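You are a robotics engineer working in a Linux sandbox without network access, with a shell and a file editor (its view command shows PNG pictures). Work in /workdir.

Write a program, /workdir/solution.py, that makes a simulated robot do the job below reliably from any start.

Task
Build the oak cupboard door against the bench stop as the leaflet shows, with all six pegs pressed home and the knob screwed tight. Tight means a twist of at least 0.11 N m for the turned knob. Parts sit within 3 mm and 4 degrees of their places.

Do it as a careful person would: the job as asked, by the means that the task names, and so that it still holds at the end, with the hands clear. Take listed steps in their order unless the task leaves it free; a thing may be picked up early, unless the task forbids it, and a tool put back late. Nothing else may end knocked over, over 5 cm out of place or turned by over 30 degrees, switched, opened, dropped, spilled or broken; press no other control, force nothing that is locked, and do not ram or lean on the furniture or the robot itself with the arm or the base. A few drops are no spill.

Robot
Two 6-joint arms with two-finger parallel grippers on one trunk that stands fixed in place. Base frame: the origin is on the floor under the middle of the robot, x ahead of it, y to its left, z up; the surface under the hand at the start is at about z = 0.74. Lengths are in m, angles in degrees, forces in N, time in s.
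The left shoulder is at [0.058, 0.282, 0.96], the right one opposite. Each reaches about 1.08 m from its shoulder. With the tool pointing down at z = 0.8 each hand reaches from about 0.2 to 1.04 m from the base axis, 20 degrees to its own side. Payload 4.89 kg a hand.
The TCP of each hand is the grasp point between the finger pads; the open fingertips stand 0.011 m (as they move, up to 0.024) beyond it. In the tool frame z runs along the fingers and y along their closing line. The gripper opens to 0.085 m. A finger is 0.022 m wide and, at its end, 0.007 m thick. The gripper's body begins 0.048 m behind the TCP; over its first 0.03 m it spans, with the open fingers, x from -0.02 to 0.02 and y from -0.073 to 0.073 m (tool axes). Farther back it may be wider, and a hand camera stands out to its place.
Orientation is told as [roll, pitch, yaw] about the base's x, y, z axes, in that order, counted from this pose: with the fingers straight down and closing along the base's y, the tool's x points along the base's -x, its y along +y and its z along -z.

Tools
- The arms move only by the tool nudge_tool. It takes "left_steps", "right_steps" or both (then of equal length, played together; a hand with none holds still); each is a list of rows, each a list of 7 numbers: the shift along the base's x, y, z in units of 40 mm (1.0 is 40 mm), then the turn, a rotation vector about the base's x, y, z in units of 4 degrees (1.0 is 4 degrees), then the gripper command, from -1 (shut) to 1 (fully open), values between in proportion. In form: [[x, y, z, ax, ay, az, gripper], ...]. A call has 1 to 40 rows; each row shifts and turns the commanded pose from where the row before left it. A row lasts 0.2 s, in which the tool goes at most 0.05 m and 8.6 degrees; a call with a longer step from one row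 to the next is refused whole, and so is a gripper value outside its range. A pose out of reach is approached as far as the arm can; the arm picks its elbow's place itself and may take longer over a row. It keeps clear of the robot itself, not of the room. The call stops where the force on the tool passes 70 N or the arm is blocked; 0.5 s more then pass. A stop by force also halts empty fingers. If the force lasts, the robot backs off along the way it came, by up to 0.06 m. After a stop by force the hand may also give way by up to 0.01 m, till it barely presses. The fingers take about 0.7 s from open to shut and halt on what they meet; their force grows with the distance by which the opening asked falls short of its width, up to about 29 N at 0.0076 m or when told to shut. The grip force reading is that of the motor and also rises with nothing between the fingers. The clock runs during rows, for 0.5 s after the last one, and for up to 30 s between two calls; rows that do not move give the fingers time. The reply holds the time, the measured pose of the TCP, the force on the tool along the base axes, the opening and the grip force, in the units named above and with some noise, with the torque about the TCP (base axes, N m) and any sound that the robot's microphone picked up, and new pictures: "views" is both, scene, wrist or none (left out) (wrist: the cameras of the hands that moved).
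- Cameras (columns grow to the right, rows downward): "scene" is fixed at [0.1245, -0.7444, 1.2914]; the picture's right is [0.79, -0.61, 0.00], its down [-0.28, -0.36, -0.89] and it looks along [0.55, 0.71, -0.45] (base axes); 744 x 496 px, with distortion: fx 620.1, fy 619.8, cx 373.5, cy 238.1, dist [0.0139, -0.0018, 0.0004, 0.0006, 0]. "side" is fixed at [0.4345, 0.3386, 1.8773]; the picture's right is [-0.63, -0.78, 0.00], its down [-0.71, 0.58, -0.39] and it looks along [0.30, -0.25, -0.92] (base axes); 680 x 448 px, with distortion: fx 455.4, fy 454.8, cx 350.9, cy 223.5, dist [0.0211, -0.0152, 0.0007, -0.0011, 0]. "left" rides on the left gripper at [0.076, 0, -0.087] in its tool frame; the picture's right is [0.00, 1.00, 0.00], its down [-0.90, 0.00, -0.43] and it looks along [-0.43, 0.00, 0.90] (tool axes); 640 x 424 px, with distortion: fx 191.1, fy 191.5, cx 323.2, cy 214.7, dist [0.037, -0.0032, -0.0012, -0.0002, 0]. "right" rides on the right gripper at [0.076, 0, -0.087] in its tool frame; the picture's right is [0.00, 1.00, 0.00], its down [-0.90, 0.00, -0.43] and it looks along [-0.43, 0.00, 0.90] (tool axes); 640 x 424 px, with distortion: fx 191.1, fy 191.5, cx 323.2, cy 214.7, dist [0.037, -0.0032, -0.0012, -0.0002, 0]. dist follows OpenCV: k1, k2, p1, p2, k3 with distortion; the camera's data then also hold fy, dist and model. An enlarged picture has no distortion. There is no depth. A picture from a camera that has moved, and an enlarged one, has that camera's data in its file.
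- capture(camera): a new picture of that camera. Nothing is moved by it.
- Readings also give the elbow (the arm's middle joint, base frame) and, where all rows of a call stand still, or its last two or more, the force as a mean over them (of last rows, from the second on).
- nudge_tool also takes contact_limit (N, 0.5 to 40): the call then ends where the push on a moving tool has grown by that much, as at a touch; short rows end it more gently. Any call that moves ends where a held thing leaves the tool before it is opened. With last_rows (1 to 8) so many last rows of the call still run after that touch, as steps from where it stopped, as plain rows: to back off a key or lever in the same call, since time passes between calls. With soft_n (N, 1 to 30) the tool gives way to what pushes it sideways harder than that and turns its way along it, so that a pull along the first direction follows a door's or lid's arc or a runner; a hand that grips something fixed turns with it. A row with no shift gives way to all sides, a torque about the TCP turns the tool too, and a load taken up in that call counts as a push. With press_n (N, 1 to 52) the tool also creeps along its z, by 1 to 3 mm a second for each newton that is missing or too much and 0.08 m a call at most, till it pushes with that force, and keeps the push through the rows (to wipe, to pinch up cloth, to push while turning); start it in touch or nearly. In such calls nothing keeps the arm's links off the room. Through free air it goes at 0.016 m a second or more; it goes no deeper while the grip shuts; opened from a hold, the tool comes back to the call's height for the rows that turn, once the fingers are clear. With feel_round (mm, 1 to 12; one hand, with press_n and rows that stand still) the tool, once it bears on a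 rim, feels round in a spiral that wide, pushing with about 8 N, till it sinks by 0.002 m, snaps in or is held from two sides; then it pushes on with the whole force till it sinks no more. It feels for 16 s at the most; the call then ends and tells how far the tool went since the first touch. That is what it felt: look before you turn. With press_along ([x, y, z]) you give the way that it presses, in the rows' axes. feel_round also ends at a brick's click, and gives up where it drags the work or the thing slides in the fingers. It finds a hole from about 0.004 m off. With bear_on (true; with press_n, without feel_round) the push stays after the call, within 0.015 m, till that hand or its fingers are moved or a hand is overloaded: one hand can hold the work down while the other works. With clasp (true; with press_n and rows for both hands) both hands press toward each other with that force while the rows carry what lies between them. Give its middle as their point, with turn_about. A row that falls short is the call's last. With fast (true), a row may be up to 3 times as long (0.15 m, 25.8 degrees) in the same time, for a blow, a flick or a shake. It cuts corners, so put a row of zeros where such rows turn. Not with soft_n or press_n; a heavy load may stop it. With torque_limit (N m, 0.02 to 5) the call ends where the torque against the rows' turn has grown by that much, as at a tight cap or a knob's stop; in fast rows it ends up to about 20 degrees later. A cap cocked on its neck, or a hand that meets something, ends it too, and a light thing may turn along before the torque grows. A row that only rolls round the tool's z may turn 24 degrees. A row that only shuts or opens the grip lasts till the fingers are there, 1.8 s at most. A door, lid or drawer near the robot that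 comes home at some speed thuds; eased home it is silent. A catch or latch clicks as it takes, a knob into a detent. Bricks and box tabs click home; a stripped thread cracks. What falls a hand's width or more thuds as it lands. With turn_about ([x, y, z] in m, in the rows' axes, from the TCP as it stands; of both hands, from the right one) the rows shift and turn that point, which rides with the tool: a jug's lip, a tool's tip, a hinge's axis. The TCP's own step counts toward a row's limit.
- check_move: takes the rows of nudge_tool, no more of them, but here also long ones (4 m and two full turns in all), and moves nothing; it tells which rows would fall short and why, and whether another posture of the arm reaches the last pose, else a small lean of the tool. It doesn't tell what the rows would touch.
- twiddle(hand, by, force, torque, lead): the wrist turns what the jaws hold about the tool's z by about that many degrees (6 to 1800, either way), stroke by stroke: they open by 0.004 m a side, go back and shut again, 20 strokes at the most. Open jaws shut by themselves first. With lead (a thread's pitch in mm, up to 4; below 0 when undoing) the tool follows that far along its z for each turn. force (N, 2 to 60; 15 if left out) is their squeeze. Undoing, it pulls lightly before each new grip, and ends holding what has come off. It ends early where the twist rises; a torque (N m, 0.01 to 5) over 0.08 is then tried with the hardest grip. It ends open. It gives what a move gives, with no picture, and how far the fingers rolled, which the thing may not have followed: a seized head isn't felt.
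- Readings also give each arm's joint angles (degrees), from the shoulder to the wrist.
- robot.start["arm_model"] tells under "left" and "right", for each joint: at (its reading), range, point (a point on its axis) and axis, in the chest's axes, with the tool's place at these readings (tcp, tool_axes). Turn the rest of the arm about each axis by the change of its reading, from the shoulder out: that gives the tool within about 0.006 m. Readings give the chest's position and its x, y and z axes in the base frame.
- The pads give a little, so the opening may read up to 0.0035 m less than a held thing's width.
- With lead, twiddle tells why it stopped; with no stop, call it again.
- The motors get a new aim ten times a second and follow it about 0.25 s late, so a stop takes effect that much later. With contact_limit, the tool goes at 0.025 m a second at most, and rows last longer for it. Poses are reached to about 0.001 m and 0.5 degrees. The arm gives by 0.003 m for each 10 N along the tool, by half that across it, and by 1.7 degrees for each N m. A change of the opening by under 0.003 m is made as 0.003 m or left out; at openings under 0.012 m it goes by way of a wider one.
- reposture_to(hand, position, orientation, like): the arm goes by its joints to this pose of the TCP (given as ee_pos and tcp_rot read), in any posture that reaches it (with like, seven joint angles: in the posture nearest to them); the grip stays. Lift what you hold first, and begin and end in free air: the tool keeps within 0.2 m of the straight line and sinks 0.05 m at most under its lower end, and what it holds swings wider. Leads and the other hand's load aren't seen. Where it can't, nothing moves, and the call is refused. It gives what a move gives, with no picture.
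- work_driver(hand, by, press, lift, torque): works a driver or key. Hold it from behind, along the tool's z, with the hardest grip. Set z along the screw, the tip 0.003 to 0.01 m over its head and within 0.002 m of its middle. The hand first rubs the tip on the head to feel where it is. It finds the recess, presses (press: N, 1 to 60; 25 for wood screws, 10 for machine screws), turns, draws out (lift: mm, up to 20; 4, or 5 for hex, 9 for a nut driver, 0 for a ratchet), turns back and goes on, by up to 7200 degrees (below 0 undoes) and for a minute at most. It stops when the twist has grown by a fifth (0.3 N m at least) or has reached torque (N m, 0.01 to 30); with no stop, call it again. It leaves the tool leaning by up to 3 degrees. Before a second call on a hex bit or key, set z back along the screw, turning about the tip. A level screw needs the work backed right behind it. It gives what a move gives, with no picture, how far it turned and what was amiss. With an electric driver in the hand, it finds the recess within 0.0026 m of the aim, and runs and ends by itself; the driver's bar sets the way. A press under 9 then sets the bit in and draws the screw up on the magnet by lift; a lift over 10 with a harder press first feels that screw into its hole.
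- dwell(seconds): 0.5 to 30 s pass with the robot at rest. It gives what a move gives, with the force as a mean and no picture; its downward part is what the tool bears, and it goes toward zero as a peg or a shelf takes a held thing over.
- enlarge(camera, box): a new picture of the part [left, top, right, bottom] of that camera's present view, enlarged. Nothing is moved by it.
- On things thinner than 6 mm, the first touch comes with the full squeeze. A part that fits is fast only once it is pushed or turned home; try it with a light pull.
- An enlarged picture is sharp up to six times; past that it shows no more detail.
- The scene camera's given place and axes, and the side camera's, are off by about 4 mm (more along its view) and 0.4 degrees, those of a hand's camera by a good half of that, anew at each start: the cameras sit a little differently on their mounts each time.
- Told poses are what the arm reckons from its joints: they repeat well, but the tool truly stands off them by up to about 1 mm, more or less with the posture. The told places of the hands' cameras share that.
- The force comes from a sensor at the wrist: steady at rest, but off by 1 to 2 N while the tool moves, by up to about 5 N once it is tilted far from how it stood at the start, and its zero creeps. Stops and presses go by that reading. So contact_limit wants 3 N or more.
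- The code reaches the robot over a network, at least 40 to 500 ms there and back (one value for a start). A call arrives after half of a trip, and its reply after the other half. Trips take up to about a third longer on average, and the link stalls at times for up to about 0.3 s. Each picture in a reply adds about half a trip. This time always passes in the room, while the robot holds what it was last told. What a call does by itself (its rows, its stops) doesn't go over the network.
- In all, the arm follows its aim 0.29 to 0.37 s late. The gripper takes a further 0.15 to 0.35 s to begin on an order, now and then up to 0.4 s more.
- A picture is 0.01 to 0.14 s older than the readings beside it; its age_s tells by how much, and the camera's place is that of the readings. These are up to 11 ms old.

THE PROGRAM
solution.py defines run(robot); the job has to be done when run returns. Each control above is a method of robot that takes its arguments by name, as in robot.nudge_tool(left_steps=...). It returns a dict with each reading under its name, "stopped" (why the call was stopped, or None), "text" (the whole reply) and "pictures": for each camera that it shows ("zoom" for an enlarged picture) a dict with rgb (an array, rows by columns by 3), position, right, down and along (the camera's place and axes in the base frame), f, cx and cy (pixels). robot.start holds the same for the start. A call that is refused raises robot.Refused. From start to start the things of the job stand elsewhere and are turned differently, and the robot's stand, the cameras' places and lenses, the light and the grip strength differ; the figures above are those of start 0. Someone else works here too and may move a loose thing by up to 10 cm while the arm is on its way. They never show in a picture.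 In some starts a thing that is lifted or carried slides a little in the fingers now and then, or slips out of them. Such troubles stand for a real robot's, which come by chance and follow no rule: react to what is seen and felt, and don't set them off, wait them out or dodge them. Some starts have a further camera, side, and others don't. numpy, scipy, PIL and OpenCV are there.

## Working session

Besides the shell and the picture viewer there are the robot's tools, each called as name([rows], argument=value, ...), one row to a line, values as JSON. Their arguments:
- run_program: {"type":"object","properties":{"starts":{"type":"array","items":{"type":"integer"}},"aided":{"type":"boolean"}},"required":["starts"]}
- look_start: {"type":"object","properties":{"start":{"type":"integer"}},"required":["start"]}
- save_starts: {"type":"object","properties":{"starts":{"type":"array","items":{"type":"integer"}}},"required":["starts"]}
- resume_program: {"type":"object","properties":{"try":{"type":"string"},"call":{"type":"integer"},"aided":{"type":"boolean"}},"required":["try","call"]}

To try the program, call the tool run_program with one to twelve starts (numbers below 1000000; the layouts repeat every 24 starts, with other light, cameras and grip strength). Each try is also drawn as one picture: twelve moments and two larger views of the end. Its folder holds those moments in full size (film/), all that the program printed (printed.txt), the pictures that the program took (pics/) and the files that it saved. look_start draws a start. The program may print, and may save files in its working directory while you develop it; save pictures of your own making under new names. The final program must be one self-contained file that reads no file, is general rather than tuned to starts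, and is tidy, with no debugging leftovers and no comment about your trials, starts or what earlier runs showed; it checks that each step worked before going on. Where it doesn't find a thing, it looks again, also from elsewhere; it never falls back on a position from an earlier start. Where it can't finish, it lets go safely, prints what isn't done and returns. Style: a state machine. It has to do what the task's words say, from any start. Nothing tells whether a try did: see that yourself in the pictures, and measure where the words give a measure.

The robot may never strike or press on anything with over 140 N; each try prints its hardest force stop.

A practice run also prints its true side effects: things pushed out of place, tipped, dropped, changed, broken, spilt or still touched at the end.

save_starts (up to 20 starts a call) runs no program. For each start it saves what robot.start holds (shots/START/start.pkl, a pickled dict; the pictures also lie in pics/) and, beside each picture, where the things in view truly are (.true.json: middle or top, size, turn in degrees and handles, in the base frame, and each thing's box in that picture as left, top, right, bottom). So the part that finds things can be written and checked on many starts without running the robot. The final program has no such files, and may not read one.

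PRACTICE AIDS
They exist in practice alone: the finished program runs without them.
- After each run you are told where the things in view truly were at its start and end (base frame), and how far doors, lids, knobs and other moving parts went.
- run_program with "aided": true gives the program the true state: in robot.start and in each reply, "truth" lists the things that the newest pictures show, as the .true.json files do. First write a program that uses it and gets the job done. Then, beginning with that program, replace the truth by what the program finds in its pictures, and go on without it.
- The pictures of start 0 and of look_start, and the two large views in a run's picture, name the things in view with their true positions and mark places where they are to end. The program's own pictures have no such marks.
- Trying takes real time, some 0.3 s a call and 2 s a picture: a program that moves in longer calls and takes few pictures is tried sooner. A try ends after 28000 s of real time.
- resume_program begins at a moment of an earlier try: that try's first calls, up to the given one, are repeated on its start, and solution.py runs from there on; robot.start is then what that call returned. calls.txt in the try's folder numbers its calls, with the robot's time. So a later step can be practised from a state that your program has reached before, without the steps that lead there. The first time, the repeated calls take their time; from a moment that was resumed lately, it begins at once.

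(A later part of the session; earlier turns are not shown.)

```bash
cd /workdir/dev; wc -l *.py; cat mk.sh; cat a_base.py b_view.py
```

```text
   135 a_base.py
   332 b_view.py
   224 c_arm.py
   358 d_scene.py
    93 devlog.py
   262 e_plan.py
     8 ed.py
   406 f_skills.py
   300 g_job.py
    10 mont.py
    61 off.py
     7 t1.py
    22 t2.py
     7 t3.py
    12 t4.py
    25 t5.py
    12 vf.py
  2274 total
#!/bin/bash
# usage: mk.sh [final | extra-python-line]
cd /workdir/dev
cat a_base.py b_view.py c_arm.py d_scene.py e_plan.py f_skills.py g_job.py > /tmp/sol.py
if [ "$1" != final ]; then cat devlog.py >> /tmp/sol.py; echo "$1" >> /tmp/sol.py; fi
python3 -m py_compile /tmp/sol.py && cp /tmp/sol.py ../solution.py && wc -l ../solution.py
"""Builds the oak cupboard door against the bench stop.

The hand cameras map the bench and measure every part. A state machine works
through the leaflet's steps, one action at a time, and checks each action by
sight and by touch; after any surprise it lets go and maps the bench anew.
Lengths are in metres, angles in degrees, forces in newtons.
"""
import collections
import contextlib
import copy
import enum
import functools
import itertools
import math

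import cv2
import numpy as np
from scipy import ndimage
from scipy.spatial import ConvexHull
from scipy.spatial.transform import Rotation

# ------------------------------------------------------------------ the kit
KIT = {"stile": 2, "rack": 1, "rail": 3, "board": 6, "knob": 1, "peg": 6}
BENCH = 0.74                # height of the bench top
THICK = 0.021               # thickness of stiles, rails and boards
TOP = BENCH + THICK
WIDTH = 0.040               # their common width
TENON_TOP = 0.014           # upper face of tenons and tongues, over the bench
PITCH = 0.125               # from rail to rail
HOLE_IN = 0.015             # from a joint's face to its peg hole
HOLE_R = 0.0042
STILE_LEN = 0.290
STUD_AT = -0.0625           # the knob's stud, along the closing stile
RAIL_BODY, RAIL_LEN, TENON_WIDE = 0.1212, 0.178, 0.024
BOARD_BODY, BOARD_LEN = 0.083, 0.094
RACK_LEN, RACK_WIDE = 0.125, 0.070
RACK_HOLES = [(u, v) for u in (-0.045, 0.0, 0.045) for v in (-0.021, 0.021)]
PEG_HOME = TOP + 0.017      # a peg's crown when it is pressed home
THREAD_LEAD = 0.001
FIRST_TURN = 140            # how far the knob is turned before the fingers first open
SHEET_LEAN, SHEET_HIGH = 30, 0.31

UP = np.array([0.0, 0.0, 1.0])


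class Trouble(Exception):
    """An action did not go as it should; the state machine decides what follows."""


# ------------------------------------------------------------------ geometry
def wrap(angle, period=360.0):
    return (angle + period / 2) % period - period / 2


def heading(yaw):
    return np.array([math.cos(math.radians(yaw)), math.sin(math.radians(yaw)), 0.0])


def bearing(vector):
    return math.degrees(math.atan2(vector[1], vector[0]))


def turn(rotvec):
    return cv2.Rodrigues(np.radians(np.array(rotvec, float)))[0]


def turn_between(start, end):
    return Rotation.from_matrix(end[:3, :3] @ start[:3, :3].T).as_rotvec(degrees=True)


def length(vectors):
    return np.linalg.norm(vectors, axis=-1)


def unit(vectors):
    return vectors / (length(vectors)[..., None] + 1e-12)


def frame(origin=(0, 0, 0), axes=None):
    pose = np.eye(4)
    pose[:3, 3] = origin
    if axes is not None:
        pose[:3, :3] = axes
    return pose


def flat(x, y, yaw=0.0, z=BENCH):
    """The frame of something that lies level."""
    return frame((x, y, z), turn((0, 0, yaw)))


def upright(point, spin=0.0):
    """The frame of a peg or the knob that stands on its foot."""
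    return frame(point, turn((0, 0, spin)) @ turn((0, 90, 0)))


def nudged(pose, change, axes=None):
    """The pose shifted, and turned about its origin, in the given axes or else its own."""
    axes = pose[:3, :3] if axes is None else axes
    return frame(pose[:3, 3] + axes @ change[:3], turn(axes @ change[3:]) @ pose[:3, :3])


def apply(pose, points):
    return np.asarray(points, float) @ pose[:3, :3].T + pose[:3, 3]


def inverse(pose):
    return frame(-pose[:3, :3].T @ pose[:3, 3], pose[:3, :3].T)


def yaw_of(pose):
    return bearing(pose[:3, 0])


def cloud(low, high, step):
    """Points all over the surface of a box."""
    ticks = [np.linspace(a, b, max(2, math.ceil((b - a) / step) + 1)) for a, b in zip(low, high)]
    points = np.stack(np.meshgrid(*ticks), -1).reshape(-1, 3)
    return points[((points == low) | (points == high)).any(1)]


class Block:
    """A box in the room."""

    def __init__(self, pose, low, high):
        self.pose, self.half = pose @ frame(np.add(low, high) / 2), np.subtract(high, low) / 2

    @property
    def corners(self):
        return apply(self.pose, cloud(-self.half, self.half, math.inf))

    def distance(self, points):
        """How far the points lie outside the box; below 0 they lie inside."""
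        out = np.abs((points - self.pose[:3, 3]) @ self.pose[:3, :3]) - self.half
        return length(np.maximum(out, 0)) + np.minimum(out.max(-1), 0)
# ------------------------------------------------------------------ pictures
FULL_GAP = 0.085
FINGER_WIDE, FINGER_THICK = 0.022, 0.007


def finger_tip(gap):
    """How far the fingertips stand beyond the TCP at this opening."""
    return math.sqrt(0.058 ** 2 - (gap / 2 - 0.006) ** 2) - 0.0341


class View:
    """A picture of a hand camera; its pose follows that camera's calibration."""

    def __init__(self, picture, hand):
        self.rgb = np.asarray(picture["rgb"], np.uint8)
        self.f = float(picture["f"])
        self.centre = np.array([picture["cx"], picture["cy"]], float)
        axes = np.stack([picture["right"], picture["down"], picture["along"]], 1)
        self.told = frame(picture["position"], Rotation.from_matrix(axes).as_matrix())
        self.hand, self.told_tool, self.gap = hand, hand.told_pose, hand.gap

    @property
    def pose(self):
        return frame(self.hand.offset) @ nudged(self.told, self.hand.mount)

    @property
    def tool(self):
        return frame(self.hand.offset) @ self.told_tool

    @property
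    def eye(self):
        return self.pose[:3, 3]

    def red(self):
        return cv2.GaussianBlur(self.rgb[..., 0].astype(np.float32), (0, 0), 0.8)

    def tint(self):
        """Two measures of colour that shading leaves alone: how purple and how warm."""
        r, g, b = cv2.split(np.log(cv2.GaussianBlur(self.rgb.astype(np.float32), (0, 0), 1.0) + 4))
        return np.dstack([r + b - 2 * g, r - b])

    def redness(self):
        """About 150 on the walnut of pegs and knob, 100 on oak and 0 on the bench."""
        return 200 * (self.tint - self.hand.bench_tint).sum(-1)

    def shade(self):
        """Like redness, but higher where it is dark: walnut in the gripper's shadow has no colour."""
        light = cv2.GaussianBlur(self.rgb[..., 1].astype(np.float32), (0, 0), 0.8) / self.hand.bench_light
        return np.maximum(self.redness - 70 * np.log(np.maximum(light, 0.5)), 700 * (0.62 - np.maximum(light, 0.3)))

    def materials(self):
        """Masks of the bench, the lit upper faces of oak, walnut and white paper."""
        purple, warm = cv2.split(self.tint - self.hand.bench_tint)
        bench = (np.abs(purple) < 0.11) & (np.abs(warm) < 0.2) & (self.red > 20)
        light = self.red / np.median(self.red[bench] if bench.any() else self.red)
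        masks = {"bench": bench,
                 "oak": (warm > 0.3) & (purple < 0.16) & (light > 1.55),
                 "walnut": (purple > 0.1) & (self.redness > 118) & (light < 1.9) & (self.red > 25),
                 "paper": (purple > 0.11) & (np.abs(warm) < 0.25) & (light > 1.45)}
        return {name: mask.astype(np.float32) for name, mask in masks.items()}

    def project(self, points):
        local = apply(inverse(self.pose), points)
        return self.f * local[..., :2] / np.maximum(local[..., 2:], 1e-3) + self.centre

    def inside(self, pixels, margin=2):
        rows, columns = self.rgb.shape[:2]
        return ((pixels[..., 0] > margin) & (pixels[..., 0] < columns - 1 - margin)
                & (pixels[..., 1] > margin) & (pixels[..., 1] < rows - 1 - margin))

    def behind_gripper(self, points):
        to_tool = inverse(self.tool)
        local, eye = apply(to_tool, points), apply(to_tool, self.eye)
        hidden = np.zeros(local.shape[:-1], bool)
        for x in (0.0125, 0.0, -0.0125):
            share = (eye[0] - x) / np.maximum(eye[0] - local[..., 0], 1e-6)
            out = np.abs(eye[1] + share * (local[..., 1] - eye[1])) - self.gap / 2
            up = finger_tip(self.gap) - (eye[2] + share * (local[..., 2] - eye[2]))
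            finger = (up > -0.002) & (out > -0.002) & (out < 0.010 + 1.5 * np.maximum(up - 0.012, 0))
            hidden |= (share < 1) & (finger | (up > np.where(out > -0.002, 0.035, 0.05)))
        return hidden


def sample(image, pixels):
    """The image's values at a table of pixels."""
    return cv2.remap(image, np.clip(pixels, -9, 9999).astype(np.float32), None, cv2.INTER_LINEAR,
                     borderMode=cv2.BORDER_REPLICATE)


def paint(image, pixels, value):
    """Fills the convex hull of the pixels."""
    corners = cv2.convexHull(np.round(np.clip(pixels, -9999, 9999) * 16).astype(np.int32))
    cv2.fillConvexPoly(image, corners, value, shift=4)


class Outline:
    """Named points on a part's edges, with each edge's direction and its way to the dark side."""

    def __init__(self, points, tangents, normals, names):
        self.points = np.array(points, float)
        self.tangents = np.broadcast_to(tangents, self.points.shape)
        self.normals = np.broadcast_to(normals, self.points.shape)
        self.names = np.broadcast_to(names, len(self.points))

    def arrays(self):
        return self.points, self.tangents, self.normals, self.names

    def __add__(self, other):
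        return Outline(*map(np.concatenate, zip(self.arrays(), other.arrays())))

    def where(self, keep):
        return Outline(*(a[keep] for a in self.arrays()))


def edge(name, start, end, z, step=0.0015):
    """A straight level edge; the bright face lies to its left."""
    start, end = np.array([*start, z]), np.array([*end, z])
    count = max(4, int(length(end - start) / step))
    tangent = unit(end - start)
    return Outline(np.linspace(start, end, count + 2)[1:-1], tangent, np.cross(tangent, UP), name)


def ring(name, u, v, z, radius, sign):
    ways = np.array([heading(a) for a in range(0, 360, 15)])
    return Outline(np.array([u, v, z]) + radius * ways, np.cross(UP, ways), sign * ways, name)


def long_sides(span, width=WIDTH, z=THICK, step=0.003):
    u, v = span / 2, width / 2
    return edge("right", (-u, -v), (u, -v), z, step) + edge("left", (u, v), (-u, v), z, step)


def ends(span, width=WIDTH, z=THICK):
    u, v = span / 2, width / 2
    return edge("front", (u, -v), (u, v), z) + edge("back", (-u, v), (-u, -v), z)


class Oak:
    """The shape of an oak part: its x runs along it, from its middle on the bench."""
    layer, material, blur, least_redness = "red", "oak", 0.0006, 50

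    def __init__(self, body, width, height, edges, extra=(), holes=(), hole_top=THICK):
        self.body, self.width, self.height, self.rim = body, width, height, edges
        self.edges = sum((ring("hole", u, v, hole_top, HOLE_R, -1) for u, v in holes), edges)
        self.boxes = [((-body / 2, -width / 2, 0), (body / 2, width / 2, height)), *extra]
        self.points = np.concatenate([cloud(low, high, 0.012) for low, high in self.boxes])
        self.core = cloud((0.01 - body / 2, -0.004, height), (body / 2 - 0.01, 0.004, height), 0.01)

    def outline(self, eye):
        """The edges that the part's own body does not hide from the eye."""
        points = self.edges.points
        rise = (self.height - points[:, 2]) / (eye[2] - points[:, 2])
        crossing = points + rise[:, None] * (eye - points)
        return self.edges.where((points[:, 2] > self.height - 0.002)
                                | (np.abs(crossing[:, 0]) > self.body / 2 + 0.001))


class Turned:
    """The shape of a peg or the knob: its x runs from the middle of its head to its foot."""
    material, blur, least_redness = "walnut", 0.0009, 110

    def __init__(self, layer="redness", **profiles):
        self.layer = layer
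        ways = np.roll([heading(a) for a in range(0, 360, 12)], 1, axis=1)
        self.pieces = {name: np.concatenate([(x, 0, 0) + r * ways for x, r in profile])
                       for name, profile in profiles.items()}
        self.points = np.concatenate(list(self.pieces.values()))[::3]
        self.boxes = [(points.min(0), points.max(0)) for points in self.pieces.values()]
        self.crown, self.foot = self.points[:, 0].min(), self.points[:, 0].max()
        self.width = 2 * max(r for _, r in profiles["head"])
        self.core = np.linspace((self.crown + 0.004, 0, 0), (self.foot - 0.006, 0, 0), 8)
        self.rim = self.outline(UP)

    def outline(self, eye):
        """The silhouette from the eye."""
        screen = np.linalg.svd(eye[None])[2][1:].T

        def shown(points):
            return (1e3 * (points - eye) @ screen / ((eye - points) @ unit(eye))[:, None]).astype(np.float32)

        hulls = {name: points[cv2.convexHull(shown(points), returnPoints=False)[:, 0]]
                 for name, points in self.pieces.items()}
        parts = []
        for name, hull in hulls.items():
            loop = np.vstack([hull, hull[:1]])
            run = np.r_[0, np.cumsum(length(np.diff(shown(loop), axis=0)))]
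            steps = np.linspace(0, run[-1], 60, endpoint=False)
            points = np.stack([np.interp(steps, run, loop[:, k]) for k in range(3)], 1)
            tangents = unit(np.roll(points, -1, 0) - np.roll(points, 1, 0))
            normals = unit(np.cross(tangents, points - eye))
            normals *= np.sign(np.sum(normals * (points - hull.mean(0)), 1))[:, None]
            others = [shown(h) for key, h in hulls.items() if key != name]
            free = [all(cv2.pointPolygonTest(h, p.tolist(), True) < -6 for h in others) for p in shown(points)]
            parts.append(Outline(points, tangents, normals, name).where(free))
        return sum(parts[1:], parts[0])


def tongues(span, wide, low=THICK - TENON_TOP, high=TENON_TOP):
    return [((-span / 2, -wide / 2, low), (span / 2, wide / 2, high))]


def on_edge(body, span, wide):
    """The shape of a rail or board that stands on a long side."""
    top = (WIDTH + wide) / 2
    return Oak(body, THICK, WIDTH, long_sides(body - 0.004, THICK, WIDTH) + ends(span, 0.006, top),
               tongues(span, 0.007, WIDTH - top, top))


PEG_PROFILE = {"head": [(-0.008, 0.0047), (-0.0065, 0.0066), (0.008, 0.0066)],
               "stem": [(0.008, 0.0042), (0.023, 0.0042), (0.028, 0.0024)]}
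KNOB_PROFILE = {"head": [(-0.0093, 0.004), (-0.008, 0.0088), (-0.004, 0.0138), (0.0034, 0.0138), (0.01, 0.0074)],
                "stem": [(0.01, 0.0074), (0.02, 0.0074)]}
SHAPES = {
    # A stile's mortises open to its right side.
    "stile": Oak(STILE_LEN, WIDTH, THICK, long_sides(STILE_LEN, step=0.005) + ends(STILE_LEN),
                 [((STUD_AT - 0.003, -0.003, THICK), (STUD_AT + 0.003, 0.003, THICK + 0.009))],
                 [(k * PITCH, HOLE_IN - WIDTH / 2) for k in (-1, 0, 1)]),
    "rack": Oak(RACK_LEN, RACK_WIDE, 0.023,
                long_sides(RACK_LEN, RACK_WIDE, 0.023) + ends(RACK_LEN, RACK_WIDE, 0.023)),
    "rail": Oak(RAIL_BODY, WIDTH, THICK, long_sides(RAIL_BODY) + ends(RAIL_LEN, TENON_WIDE - 0.005, TENON_TOP),
                tongues(RAIL_LEN, TENON_WIDE), [(k * (RAIL_BODY / 2 + HOLE_IN), 0) for k in (-1, 1)], TENON_TOP),
    "board": Oak(BOARD_BODY, WIDTH, THICK, long_sides(BOARD_BODY - 0.003, WIDTH - 0.001, THICK - 0.0005, 0.002)
                 + ends(BOARD_LEN, WIDTH - 0.006, TENON_TOP), tongues(BOARD_LEN, WIDTH)),
    "peg": Turned(**PEG_PROFILE),
    "knob": Turned(**KNOB_PROFILE),
}
PEG_HEAD = Turned(head=PEG_PROFILE["head"])
IN_HAND = {"peg": Turned("shade", **PEG_PROFILE), "knob": Turned("shade", **KNOB_PROFILE)}
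ON_EDGE = {"rail": on_edge(RAIL_BODY, RAIL_LEN, TENON_WIDE), "board": on_edge(BOARD_BODY, BOARD_LEN, WIDTH)}


class Edges:
    """For each point of a shape's outline, the nearby pixel where the picture drops most."""

    def __init__(self, view, shape, pose, reach):
        outline = shape.outline(apply(inverse(pose), view.eye))
        points = apply(pose, outline.points)
        at = view.project(points)
        shown = view.inside(at, 4) & ~view.behind_gripper(points)
        self.view, self.outline = view, outline.where(shown)
        points, at = points[shown], at[shown]
        tangent = unit(view.project(points + 1e-4 * self.outline.tangents @ pose[:3, :3].T) - at)
        outward = (view.project(points + 1e-4 * self.outline.normals @ pose[:3, :3].T) - at) / 1e-4
        across = tangent[:, ::-1] * (1, -1)
        stretch = np.sum(outward * across, 1)
        self.across, self.stretch = across * np.sign(stretch)[:, None], np.abs(stretch) + 1e-6
        self.pixel, self.good = at, np.zeros(len(at), bool)
        if len(at):
            self.search(getattr(view, shape.layer), tangent, np.clip(reach * self.stretch, 2.5, 80))

    def search(self, image, tangent, span):
        steps = np.arange(-2 * math.ceil(span.max()) - 4, 2 * math.ceil(span.max()) + 5) / 2
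        line = self.pixel[:, None] + steps[None, :, None] * self.across[:, None]
        profile = sum(sample(image, line + k * tangent[:, None]) for k in (-1, 0, 1)) / 3
        drop = -ndimage.gaussian_filter1d(profile, 1.5, axis=1, order=1)
        near = np.abs(steps)[None] / span[:, None]
        crest = (near <= 1) & (drop >= ndimage.maximum_filter1d(drop, 3, axis=1)) & self.view.inside(line)
        score = drop * (1 - 0.35 * near ** 2) * crest
        best, index = np.clip(score.argmax(1), 1, len(steps) - 2), np.arange(len(span))
        before, peak, after = (drop[index, best + k] for k in (-1, 0, 1))
        fraction = 0.5 * (before - after) / np.minimum(before - 2 * peak + after, -1e-6)
        inner = profile[index, np.maximum(best - 6, 0)]
        self.good = crest[index, best] & (peak > 0.8 + 0.012 * inner)
        self.pixel = self.pixel + (steps[best] + 0.5 * np.clip(fraction, -1, 1))[:, None] * self.across

    def misfit(self, pose):
        """How far each outline point lies from its edge in the picture, in metres."""
        at = self.view.project(apply(pose, self.outline.points))
        return np.sum((at - self.pixel) * self.across, 1) / self.stretch


def robust_solve(residuals, spread, scale, start):
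    """Least squares that ignores outliers; an unknown with a spread of 0 stays as it is."""
    spread, x = np.asarray(spread, float), np.array(start, float)
    free = np.flatnonzero(spread)
    for _ in range(5):
        r = residuals(x)
        jacobian = np.stack([(residuals(x + 1e-3 * spread * np.eye(len(x))[k]) - r) / 1e-3
                             for k in free], 1)
        weight = 1 / (1 + (r / scale) ** 2) ** 2 / scale ** 2
        normal = jacobian.T @ (jacobian * weight[:, None]) + np.eye(len(free))
        slope = jacobian.T @ (r * weight) + x[free] / spread[free]
        x[free] -= np.linalg.solve(normal, slope) * spread[free]
    return x


LEVEL = (0.01, 0.01, 0, 0, 0, 10)
STANDING = (0.01, 0.01, 0, 0, 0, 0)
ANY_WAY = (0.005, 0.005, 0.003, 5, 5, 5)
IN_FINGERS = (0.001, 0.0003, 0.001, 1, 10, 1)


class Fit:
    """A shape moved onto the edges in the pictures, and how much of it matches there."""

    def __init__(self, views, shape, pose, reach=0.005, spread=LEVEL, axes=np.eye(3)):
        change = np.zeros(6)
        for limit in (reach, reach, max(reach / 2, 0.0015), 0.0015, 0.0015):
            found = [Edges(view, shape, nudged(pose, change, axes), limit) for view in views]
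            if sum(f.good.sum() for f in found) < 10:
                break
            change = robust_solve(
                lambda x: np.concatenate([f.misfit(nudged(pose, x, axes))[f.good] for f in found]),
                spread, limit / 2, change)
        self.shape, self.pose = shape, nudged(pose, change, axes)
        self.names = np.concatenate([f.outline.names for f in found])
        self.hit = np.concatenate([
            f.good & (np.abs(f.misfit(self.pose)) < np.maximum(shape.blur, 1.2 / f.stretch)) for f in found])

    def share(self, *names):
        chosen = np.isin(self.names, names) if names else np.ones(len(self.names), bool)
        return float(self.hit[chosen].mean()) if chosen.sum() >= 4 else 0.0


def calibrate(hand, views, shape, pose):
    """Finds how the hand's camera is mounted, from views of one part; gives that part's fit."""
    change = np.r_[hand.mount, np.zeros(6)]

    def misfits(x):
        hand.mount = x[:6]
        return np.concatenate([f.misfit(nudged(pose, x[6:]))[f.good] for f in found])

    for reach in (0.009, 0.007, 0.004, 0.002, 0.001):
        found = [Edges(view, shape, nudged(pose, change[6:]), reach) for view in views]
        change = robust_solve(misfits, (0.005,) * 3 + (0.5,) * 3 + (0.02, 0.02, 0.003, 0, 0, 5), reach / 2, change)
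        hand.mount = change[:6]
    return Fit(views, shape, nudged(pose, change[6:]), 0.0015)
```

```bash
cd /workdir/dev; cat c_arm.py d_scene.py
```

```text
# ------------------------------------------------------------------ the arms
FINGERS_DOWN = np.diag([-1.0, 1.0, -1.0])
CAMERA_ON_TOOL = frame((0.076, 0, -0.087), Rotation.from_matrix(
    [[0, -0.9026, -0.4305], [1, 0, 0], [0, -0.4305, 0.9026]]).as_matrix())
LENS_F, LENS_CENTRE, PICTURE = 191.1, np.array([323.2, 214.7]), np.array([640, 424])


class Aim:
    """A tool pose. The yaw is not wrapped, so that it tells the wrist's way round. A tilt
    points the fingers away from the camera's side, a lean along their closing line."""

    def __init__(self, point, yaw=0.0, tilt=0.0, lean=0.0):
        self.point = np.array(point, float)
        self.yaw, self.tilt, self.lean = float(yaw), float(tilt), float(lean)

    @property
    def angles(self):
        return np.array([self.yaw, self.tilt, self.lean])

    def axes(self):
        return turn((0, 0, self.yaw)) @ turn((0, -self.tilt, 0)) @ turn((self.lean, 0, 0)) @ FINGERS_DOWN

    @property
    def pose(self):
        return frame(self.point, self.axes)

    def moved(self, shift):
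        return Aim(self.point + shift, *self.angles)

    def raised(self, height):
        """Moved up as steeply as the plane of the finger pads allows."""
        return self.moved(height * unit(UP - self.axes[2, 1] * self.axes[:, 1]))

    def towards(self, other, share):
        return Aim(self.point + share * (other.point - self.point),
                   *(self.angles + share * (other.angles - self.angles)))

    def near(self, other, distance, angle):
        return length(self.point - other.point) < distance and length(self.angles - other.angles) < angle

    @staticmethod
    def of(pose, near_yaw):
        axes = pose[:3, :3] @ FINGERS_DOWN
        return Aim(pose[:3, 3], near_yaw + wrap(bearing(axes[:, 0]) - near_yaw),
                   math.degrees(math.asin(np.clip(axes[2, 0], -1, 1))), bearing(axes[2, :0:-1]))

    @staticmethod
    def placing(local, point, *angles):
        """The aim that brings a point of the tool frame to a point of the room."""
        return Aim(np.asarray(point) - Aim((0, 0, 0), *angles).axes @ local, *angles)

    @staticmethod
    def touching(point, gap, yaw, tilt):
        """The aim that brings the lowest edge of the fingertips to a point."""
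        return Aim.placing((np.sign(tilt) * FINGER_WIDE / 2, 0, finger_tip(gap)), point, yaw, tilt)


class Hand:
    """One arm with its gripper and camera."""

    def __init__(self, robot, readings, name):
        self.robot, self.readings, self.name = robot, readings, name
        self.side = 1 if name == "left" else -1
        self.base = np.array(readings["chest position"]) + (0.06, 0.42 * self.side, 0)
        self.parking = Aim((0.5, 0.55 * self.side, 0.95))
        self.mount = np.zeros(6)            # how the camera sits off its told place
        self.offset = np.zeros(3)           # how the tool stands off its told place
        self.bench_tint = self.bench_light = None
        self.opening = min(self.gap, FULL_GAP)
        self.commanded = self.told_pose
        self.heard_snap = False             # in the latest call

    def read(self, what):
        return self.readings[f"{self.name}_{what}"]

    @property
    def told_pose(self):
        axes = Rotation.from_euler("xyz", self.read("tcp_rot"), degrees=True).as_matrix()
        return frame(self.read("ee_pos"), axes @ FINGERS_DOWN)

    @property
    def pose(self):
        return frame(self.offset) @ self.told_pose

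    @property
    def aim(self):
        joints = self.read("joint angles")
        return Aim.of(self.pose, self.side * (joints[6] - joints[0]))

    @property
    def gap(self):
        return self.read("finger_gap")

    @property
    def force(self):
        return np.array(self.read("wrist_force"))

    def aim_for(self, pose):
        """The aim for a tool pose, with the wrist the way round that it can turn."""
        aim = Aim.of(pose, 0)
        return Aim.of(pose, self.wrist(aim)[0])

    def wrist(self, aim):
        """The arm's swing, the middle of its wrist as seen from its base, and the last link's way."""
        centre = aim.point - 0.242 * aim.axes[:, 2] - self.base
        swing = bearing(centre) + self.side * math.degrees(math.asin(0.134 / max(math.hypot(*centre[:2]), 0.2)))
        (x, y, z), (lx, ly, _) = aim.axes[:, 2], heading(swing + 90)
        return swing, centre, np.array([-z * ly, z * lx, x * ly - y * lx])

    def joints(self, aim):
        """The places of the three wrist joints."""
        swing, centre, link = self.wrist(aim)
        first = centre - 0.1 * unit(link)
        return self.base + np.array([centre, first, first + 0.134 * heading(swing + 90 * self.side)])

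    def slack(self, aim):
        """How much room the arm has left at this aim, in metres; below 0 it cannot get there."""
        swing, centre, link = self.wrist(aim)
        size = math.sqrt(link @ link)
        if size < 0.4:
            return -1.0
        link = link / size
        roll = math.degrees(math.atan2(-aim.axes[:, 1] @ link, -aim.axes[:, 0] @ link))
        roll = aim.yaw - swing + wrap(roll - aim.yaw + swing)
        joint = centre - 0.1 * link
        stretch = math.hypot(joint @ heading(swing), joint[2])
        return min(0.808 - stretch, stretch - 0.24, (167 - abs(roll)) * 0.002,
                   centre[0] - 0.26, self.side * centre[1] + 0.72, self.side * aim.point[1] + 0.32)

    def rows(self, path, speed, start=None):
        """Rows from the commanded pose through the aims, eased at both ends of each leg."""
        aims, rows = [start or Aim.of(frame(self.offset) @ self.commanded, self.aim.yaw), *path], []
        last = aims[0].pose
        for a, b in zip(aims, aims[1:]):
            cost = max(length(b.point - a.point) / (0.2 * speed), length(b.angles - a.angles) / 7.5, 1e-6)
            sizes = np.ones(math.ceil(cost + (cost > 2)))
            if len(sizes) > 3:
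                sizes[[0, -1]] = 0.5
            for share in np.cumsum(sizes) / sizes.sum():
                pose = a.towards(b, share).pose
                rows.append([*((pose[:3, 3] - last[:3, 3]) / 0.04).tolist(),
                             *(turn_between(last, pose) / 4).tolist(), 2 * self.opening / FULL_GAP - 1])
                last = pose
        return rows

    def still(self, count):
        return [[0.0] * 6 + [2 * self.opening / FULL_GAP - 1]] * count

    def note(self, reply, rows=()):
        """Takes in a reply and keeps track of the commanded pose, which the robot does not tell."""
        self.readings.update({k: v for k, v in reply.items() if k != "pictures"})
        self.heard_snap = "snap" in reply["text"]
        now, sent = self.told_pose, self.commanded
        for row in rows:
            sent = frame(sent[:3, 3] + 0.04 * np.array(row[:3]), turn(4 * np.array(row[3:6])) @ sent[:3, :3])
        shift, spin = now[:3, 3] - sent[:3, 3], turn_between(sent, now)
        if reply["stopped"] or not rows:
            trust = 1.0
        elif length(self.force) > 6:
            trust = 0.0
        else:
            trust = 0.35 if length(shift) < 0.002 and length(spin) < 1 else 1.0
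        self.commanded = frame(sent[:3, 3] + trust * shift, turn(trust * spin) @ sent[:3, :3])
        return reply["stopped"]

    def play(self, rows, **options):
        """Plays the rows; tells whether a limit among the options ended them."""
        for first in range(0, len(rows), 40):
            part = rows[first:first + 40]
            reply = self.robot.nudge_tool(**{f"{self.name}_steps": part}, views="none", **options)
            stopped = self.note(reply, part)
            if stopped and (not options or "left the tool" in stopped):
                raise Trouble(stopped)
            if stopped:
                return True
            if "out of reach" in reply["text"]:
                raise Trouble(f"the {self.name} arm fell short")
        return False

    def move(self, *path, speed=0.22, still=1):
        self.play(self.rows(path, speed) + self.still(still))

    def feel(self, *path, limit=5):
        """Goes slowly through the aims; tells whether it touched something on the way."""
        return self.play(self.rows(path, 0.1), contact_limit=limit)

    def travel(self, path, opening):
        """Follows a route; the fingers go to the opening once its first leg has lifted them clear."""
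        rows = self.rows(path[:1], 0.15)
        self.opening = opening
        self.play(rows + self.rows(path[1:], 0.22, path[0]) + self.still(2))

    def set_gap(self, gap):
        self.opening = gap
        self.play(self.still(1))

    def withdraw(self):
        """A last resort: sets down what is held, opens the fingers and lifts them clear."""
        for action in (lambda: self.opening == 0 and self.gap > 0.006 and self.feel(self.aim.raised(-0.1)),
                       lambda: self.set_gap(min(self.gap + 0.012, FULL_GAP)),
                       lambda: self.feel(self.aim.moved((-0.01, 0, 0.06)), limit=15)):
            with contextlib.suppress(Trouble, self.robot.Refused):
                action()

    def look(self, points):
        """An enlarged picture that just holds the points."""
        camera = nudged(self.pose @ CAMERA_ON_TOOL, self.mount)
        local = apply(inverse(camera), np.reshape(points, (-1, 3)))
        pixels = np.clip(LENS_F * local[:, :2] / np.maximum(local[:, 2:], 0.01) + LENS_CENTRE, 0, PICTURE)
        low, high = pixels.min(0), pixels.max(0)
        size = PICTURE * np.clip(((high - low) / PICTURE).max(), 1 / 6, 0.8)
        corner = np.clip((low + high - size) / 2, 0, PICTURE - size)
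        return self.enlarge([*corner, *(corner + size)])

    def look_at(self, *parts):
        around = cloud((-0.014,) * 3, (0.014,) * 3, math.inf)
        return self.look(np.concatenate([part.points for part in parts])[:, None] + around)

    def enlarge(self, part):
        reply = self.robot.enlarge(camera=self.name, box=[int(round(v)) for v in part])
        return View(reply["pictures"]["zoom"], self)


# ------------------------------------------------------------------ the bench and what lies on it
CELL, GRID_START = 0.002, np.array([0.28, -0.85])
GRID = GRID_START + CELL * np.dstack(np.mgrid[:470, :850])


def cells(points):
    """Where the points fall in a map of the bench, as pixels."""
    return ((points[..., :2] - GRID_START) / CELL)[..., ::-1]


def places(pixels):
    return GRID_START + CELL * np.asarray(pixels, float)[..., ::-1]


class Part:
    """A piece of the kit. A rail also knows which of its sides (1 left, -1 right) have a groove."""

    def __init__(self, kind, pose, shape=None):
        self.kind, self.pose, self.shape = kind, pose, shape or SHAPES[kind]
        self.fitted, self.grooves = False, {}

    @property
    def centre(self):
        return self.pose[:3, 3]

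    @property
    def points(self):
        return apply(self.pose, self.shape.points)

    @property
    def blocks(self):
        return [Block(self.pose, low, high) for low, high in self.shape.boxes]

    def distance(self, other):
        return min(block.distance(other.points).min() for block in self.blocks)

    @property
    def askew(self):
        """Whether it is an oak part that does not lie flat on the bench."""
        return isinstance(self.shape, Oak) and (self.shape is not SHAPES[self.kind]
                                                or self.pose[2, 2] < 0.999 or self.centre[2] > BENCH + 0.003)

    @property
    def standing(self):
        """Whether it is a peg or the knob with its foot down."""
        return isinstance(self.shape, Turned) and self.pose[2, 0] < -0.9

    def stands_at(self, point):
        return self.standing and length((self.centre - point)[:2]) < 0.005

    @property
    def shown(self):
        """Its shape as a camera sees it: a standing peg has its stem in a hole."""
        return PEG_HEAD if self.kind == "peg" and self.standing else self.shape

    @property
    def freedom(self):
        """The ways in which a closer look may correct its pose."""
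        return ANY_WAY if self.askew else STANDING if self.standing else LEVEL


class Scene:
    """What is known of the bench. The door's frame lies in the middle of the hinge stile's
    mortise face, with its x towards the stop."""

    def __init__(self):
        self.parts = []
        self.hinge = self.stop = self.bench = self.sheet = self.sheet_wide = None

    @property
    def door(self):
        return self.hinge.pose @ flat(0, -WIDTH / 2, 90, 0)

    def on_door(self, x, y, yaw=0.0):
        return self.door @ flat(x, y, yaw, 0)

    def in_door(self, pose):
        """The x, y and yaw of a pose in the door's frame."""
        local = inverse(self.door) @ pose
        return local[0, 3], local[1, 3], yaw_of(local)

    def loose(self, *kinds):
        return [p for p in self.parts if not p.fitted and p.kind in (kinds or KIT.keys() - {"rack"})]

    def fitted(self, kind):
        return [p for p in self.parts if p.fitted and p.kind == kind]

    def missing(self):
        return collections.Counter(KIT) - collections.Counter(p.kind for p in self.parts)

    def tenon_places(self):
        """The y of each fitted rail's free tenon, in the door's frame."""
        tips = [apply(inverse(self.door) @ rail.pose, [(-0.075, 0, 0), (0.075, 0, 0)]) for rail in self.fitted("rail")]
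        return [min(pair.tolist())[1] for pair in tips]

    def uncovered(self, part):
        """An oak part's shape, less the edges that lie inside other parts."""
        shape = copy.copy(part.shape)
        points = apply(part.pose, shape.edges.points)
        shape.edges = shape.edges.where(np.min([b.distance(points) for b in self.blocks(part)], 0) > -0.001)
        return shape

    def refit(self, views):
        """Measures the hinge stile, which takes the whole door along, and the rails, which can swing."""
        fit = Fit(views, self.hinge.shape, self.hinge.pose, 0.004)
        if fit.share() > 0.35:
            change = fit.pose @ inverse(self.hinge.pose)
            for part in self.parts:
                if part.fitted:
                    part.pose = change @ part.pose
        for rail in self.fitted("rail") if len(self.fitted("stile")) == 1 else ():
            fit = Fit(views, self.uncovered(rail), rail.pose, 0.003, (0.001, 0.002, 0, 0, 0, 2))
            if fit.share() > 0.35:
                rail.pose = fit.pose

    @property
    def stop_blocks(self):
        if self.stop is None:
            return []
        return [Block(self.stop, (x, y, 0), (0.058, y + wide, 0.017))
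                for x, y, wide in ((WIDTH, -0.168, 0.336), (0.003, -0.168, 0.022), (0.003, 0.146, 0.022))]

    @property
    def leaflet(self):
        return Block(self.sheet, (0, -self.sheet_wide / 2, 0), (0.15, self.sheet_wide / 2, SHEET_HIGH))

    def blocks(self, *without):
        return self.stop_blocks + [b for p in self.parts if p not in without for b in p.blocks]

    def heights(self, *without):
        """A map of how high things stand over the bench."""
        heights = np.zeros(GRID.shape[:2], np.float32)
        for corners in sorted((b.corners for b in self.blocks(*without)), key=lambda c: c[:, 2].max()):
            paint(heights, cells(corners), corners[:, 2].max() - BENCH)
        return heights

    def from_edge(self, points):
        """How far the points lie inside the bench's edge."""
        return -(points[..., :2] @ self.bench[:, :2].T + self.bench[:, 2]).max(-1)

    def behind_leaflet(self, eye, points):
        local, eye = apply(inverse(self.sheet), points), apply(inverse(self.sheet), eye)
        share = -eye[0] / np.maximum(local[..., :1] - eye[0], 1e-6)
        crossing = eye + share * (local - eye)
        return ((local[..., 0] > -0.004) & (np.abs(crossing[..., 1]) < self.sheet_wide / 2 + 0.008)
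                & (crossing[..., 2] < SHEET_HIGH))


class Survey:
    """Pictures of the whole bench, and the search for the parts in them."""

    def __init__(self, scene, views):
        self.scene, self.views = scene, views
        self.chance = np.random.default_rng()

    def find_fixtures(self):
        """Learns the bench's colour and outline, and where the leaflet stands."""
        probes = cloud((0.55, -0.5, BENCH), (0.9, 0.5, BENCH), 0.01)[None]
        for hand in {view.hand for view in self.views}:
            seen = [(view, view.project(probes)) for view in self.views if view.hand is hand]
            hand.bench_tint = np.median(np.concatenate([sample(v.tint, p)[v.inside(p)] for v, p in seen]), 0)
            hand.bench_light = np.median(np.concatenate([sample(v.rgb, p)[v.inside(p)] for v, p in seen])[:, 1])
        self.scene.sheet = None
        bench = self.blobs(self.mosaic([v.materials["bench"] for v in self.views], BENCH) > 0.5, 7)
        if not bench:
            raise Trouble("the bench was not seen")
        self.scene.bench = ConvexHull(bench[0]).equations
        paper = self.mosaic([v.materials["paper"] for v in self.views], BENCH) > 0.5
        sheet = self.blobs(paper & (self.scene.from_edge(GRID) > 0), 1)
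        if not sheet:
            raise Trouble("the leaflet was not seen")
        corners = cv2.approxPolyDP(cv2.convexHull(sheet[0].astype(np.float32)), 0.006, True)[:, 0]
        start, end = max(zip(corners, np.roll(corners, -1, 0)), key=lambda side: side[0][1] - side[1][1])
        self.scene.sheet_wide = max(float(length(end - start)), 0.41)
        self.scene.sheet = (flat(*(start + end) / 2, bearing(end - start) + 90)
                            @ frame(axes=turn((0, SHEET_LEAN, 0))))

    def sees(self, view, points):
        """The points' pixels, and a weight that favours a steep and free line of sight."""
        pixels = view.project(points)
        weight = view.inside(pixels) * unit(view.eye - points)[..., 2] ** 4
        if self.scene.sheet is not None:
            weight[weight > 0] *= ~self.scene.behind_leaflet(view.eye, points[weight > 0])
        return pixels, weight

    def mosaic(self, images, z):
        """A map of the images' mean, for things at the height z."""
        points = np.dstack([GRID, np.full(GRID.shape[:2], z)])
        total, weights = 0.0, 1e-9
        for view, image in zip(self.views, images):
            band = np.abs(GRID[0, :, 1] - view.eye[1]) < 0.45
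            pixels, weight = np.zeros(GRID.shape), np.zeros(GRID.shape[:2])
            pixels[:, band], weight[:, band] = self.sees(view, points[:, band])
            total, weights = total + weight * sample(image, pixels), weights + weight
        return total / weights

    @staticmethod
    def blobs(mask, least_width):
        """The places of each patch of a map, the largest first."""
        mask = cv2.morphologyEx(mask.astype(np.uint8), cv2.MORPH_OPEN, np.ones((least_width,) * 2, np.uint8))
        count, labels, stats, _ = cv2.connectedComponentsWithStats(mask, connectivity=4)
        order = sorted(range(1, count), key=lambda k: -stats[k, cv2.CC_STAT_AREA])
        return [GRID[labels == k] for k in order if stats[k, cv2.CC_STAT_AREA] >= 20]

    def unexplained(self, view, material):
        """The view's mask of a material, less the parts that are known already."""
        mask = view.materials[material].copy()
        for part in self.scene.parts:
            if part.shape.material == material:
                for block in part.blocks:
                    block.half += 0.002
                    paint(mask, view.project(block.corners), 0)
        return mask

    def leftovers(self, material):
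        z, level, width = (TOP, 0.5, 5) if material == "oak" else (BENCH + 0.011, 0.35, 2)
        layer = self.mosaic([self.unexplained(view, material) for view in self.views], z)
        return self.blobs((layer > level) & (self.scene.from_edge(GRID) > 0), width)

    def views_of(self, point):
        weights = [self.sees(view, point[None])[1][0] * view.inside(view.project(point), 12) for view in self.views]
        return [self.views[k] for k in np.argsort(weights)[::-1][:4] if weights[k] > 0]

    def colour_share(self, part, masks):
        """How much of the part's middle lies on the masks."""
        core = apply(part.pose, part.shown.core)[None]
        shares = [sample(masks(view), view.project(core)).mean() for view in self.views_of(part.centre)]
        return np.mean(shares) if shares else 0.0

    def weigh(self, part, reach=0.006, spread=None):
        """Moves a guessed part onto the pictures; tells how well it matches, from 0 to 1."""
        views, material = self.views_of(part.centre), part.shape.material
        if not views or self.colour_share(part, lambda view: view.materials[material]) < 0.3:
            return 0.0
        fit = Fit(views, part.shown, part.pose, reach, spread or part.freedom)
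        part.pose = fit.pose
        if any(other.kind == part.kind and length(other.centre - part.centre) < 0.011 for other in self.scene.parts):
            return 0.0
        if material == "walnut":
            return min(fit.share(), self.colour_share(part, lambda view: self.unexplained(view, material)))
        return 0.6 * fit.share("left", "right") + 0.25 * fit.share("front", "back") + 0.15 * max(
            fit.share("hole"), fit.share("front", "back") * (part.kind != "stile"))

    def accept(self, guesses, least=0.6, **options):
        """Adds the best of the guessed parts to the scene, if it matches well enough."""
        scored = [(self.weigh(p, **options), p) for p in guesses if self.scene.missing()[p.kind]]
        score, best = max(scored, key=lambda pair: pair[0], default=(0, None))
        if score >= least:
            self.scene.parts.append(best)
        return score >= least

    def guesses(self, blob, material):
        """Parts that might lie squarely where the patch is."""
        middle, size, yaw = cv2.minAreaRect(blob.astype(np.float32))
        yaw += 90 * (size[1] > size[0])
        if material == "oak":
            for kind in ("stile", "rack", "rail", "board"):
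                shape = SHAPES[kind]
                if (shape.body - 0.02 < max(size) < np.ptp(shape.points[:, 0]) + 0.02
                        and abs(min(size) - shape.width) < 0.014):
                    yield from (Part(kind, flat(*middle, yaw + flip)) for flip in (0, 180)[:1 + (kind == "stile")])
        else:
            yield Part("knob", upright((*middle, BENCH + SHAPES["knob"].foot)))
            for way in (yaw, yaw + 180):
                yield Part("peg", flat(*(middle - 0.008 * heading(way)[:2]), way, BENCH + SHAPES["peg"].width / 2))

    def hunt(self, kind, shape, seeds):
        """Guesses for a part that lies any way on top of the known things, by a narrowing random search."""
        heights = cv2.erode(self.scene.heights(), np.ones((2, 2), np.uint8))
        rim = shape.rim.where(slice(None, None, len(shape.rim.points) // 36))
        views = self.views_of(np.array([*seeds.mean(0), TOP]))[:3]
        images = [np.log(view.red + 10) if shape.material == "oak" else view.redness / 300 for view in views]
        size = np.ptp(shape.points[:, 0])
        scatter = np.array([0.003, 0.003, 0.4 / size, 0.3 / size, 7 * (shape.material == "oak")])

        def posed(tries):
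            axes = Rotation.from_euler("ZYX", tries[:, 2:], degrees=True).as_matrix()
            origins = np.c_[tries[:, :2], np.zeros(len(tries))]
            body = origins[:, None] + shape.points[::3] @ axes.transpose(0, 2, 1)
            origins[:, 2] = BENCH + (sample(heights, cells(body)) - body[..., 2]).max(1)
            return origins, axes

        def scores(tries, gap):
            (origins, axes), total = posed(tries), np.zeros(len(tries))
            inner, outer = (origins[:, None] + (rim.points + k * gap * rim.normals) @ axes.transpose(0, 2, 1)
                            for k in (-1, 1))
            for view, image in zip(views, images):
                within, beyond = view.project(inner), view.project(outer)
                step = np.clip(sample(image, within) - sample(image, beyond), -0.1, 0.25)
                total += (step * sample(view.materials[shape.material], within)).mean(1)
            return total

        count = 30000
        tries = np.c_[self.chance.choice(seeds, count) + self.chance.normal(0, size / 8, (count, 2)),
                      self.chance.uniform(-180, 180, count),
                      self.chance.normal(0, (min(1.1 / size, 18), 2 * scatter[4]), (count, 2))
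                      * (self.chance.random((count, 2)) < 0.5)]
        for share in (1, 0.7, 0.5, 0.35, 0.25, 0.15, 0.1):
            best = tries[np.argsort(-scores(tries, max(min(0.006, size / 10) * share, 0.0012)))[:int(300 * share)]]
            tries = np.r_[best, self.chance.choice(best, 4000) + self.chance.normal(0, share * scatter, (4000, 5))]
        return [Part(kind, frame(origin, axes), shape) for origin, axes in zip(*posed(best[::10]))]

    def search(self, kind, lost_at):
        """Looks for a part that leans on others or lies on top of them."""
        regions = self.leftovers(SHAPES[kind].material)[:4]
        if lost_at is not None and SHAPES[kind].material == "oak":
            near = (length(GRID - lost_at[:2]) < 0.1) & (self.scene.heights() > 0)
            regions += [GRID[near]] * 3 if near.any() else []
        for seeds in regions:
            guesses = [guess for shape in (SHAPES[kind], ON_EDGE.get(kind)) if shape
                       for guess in self.hunt(kind, shape, seeds)]
            if kind == "knob":
                guesses += [Part(kind, frame((*seeds.mean(0), BENCH + z), turn((0, pitch, 0))))
                            for z, pitch in ((-SHAPES[kind].crown, -90), (THICK + SHAPES[kind].foot, 90))]
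            if self.accept(guesses, 0.58, reach=0.003, spread=ANY_WAY):
                return True
        return False

    def find_parts(self, material, earlier):
        """Finds the parts that lie squarely on the bench, or where they were before."""
        for blob in self.leftovers(material):
            self.accept(self.guesses(blob, material))
        for part in earlier:
            if part.shape.material == material:
                self.accept([part], reach=0.003)

    def find_stiles(self):
        """A first search, before the cameras are calibrated; the hinge stile is the farther one."""
        self.scene.parts = []
        for blob in self.leftovers("oak"):
            self.scene.parts += [guess for guess in self.guesses(blob, "oak") if guess.kind == "stile"][:1]
        if len(self.scene.parts) != 2:
            raise Trouble("the two stiles were not found")
        hinge = max(self.scene.parts, key=lambda part: part.centre[0])
        hinge.pose, hinge.fitted = flat(*hinge.centre[:2], wrap(yaw_of(hinge.pose) + 90, 180) - 90), True
        self.scene.hinge = hinge

    def find_all(self, lost_at):
        """Replaces the scene's loose parts by those that the pictures show."""
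        scene = self.scene
        earlier = [p for p in scene.parts if not p.fitted]
        scene.parts = [p for p in scene.parts if p.fitted]
        scene.refit(self.views_of(apply(scene.door, (-0.04, 0, THICK))))
        self.find_parts("oak", earlier)
        for rack in scene.loose("rack"):
            for u, v in RACK_HOLES:
                self.accept([Part("peg", upright(apply(rack.pose, (u, v, 0.032))))], reach=0.002)
        self.find_parts("walnut", earlier)
        for kind, count in scene.missing().items():
            for _ in range(count):
                self.search(kind, lost_at)
        for rail, old in itertools.product(scene.loose("rail"), earlier):
            if old.kind == "rail" and length(old.centre - rail.centre) < 0.005 and not rail.askew:
                same_way = rail.pose[:3, 0] @ old.pose[:3, 0]
                if abs(same_way) > 0.99:
                    rail.grooves = {side * round(same_way): seen for side, seen in old.grooves.items()}
```

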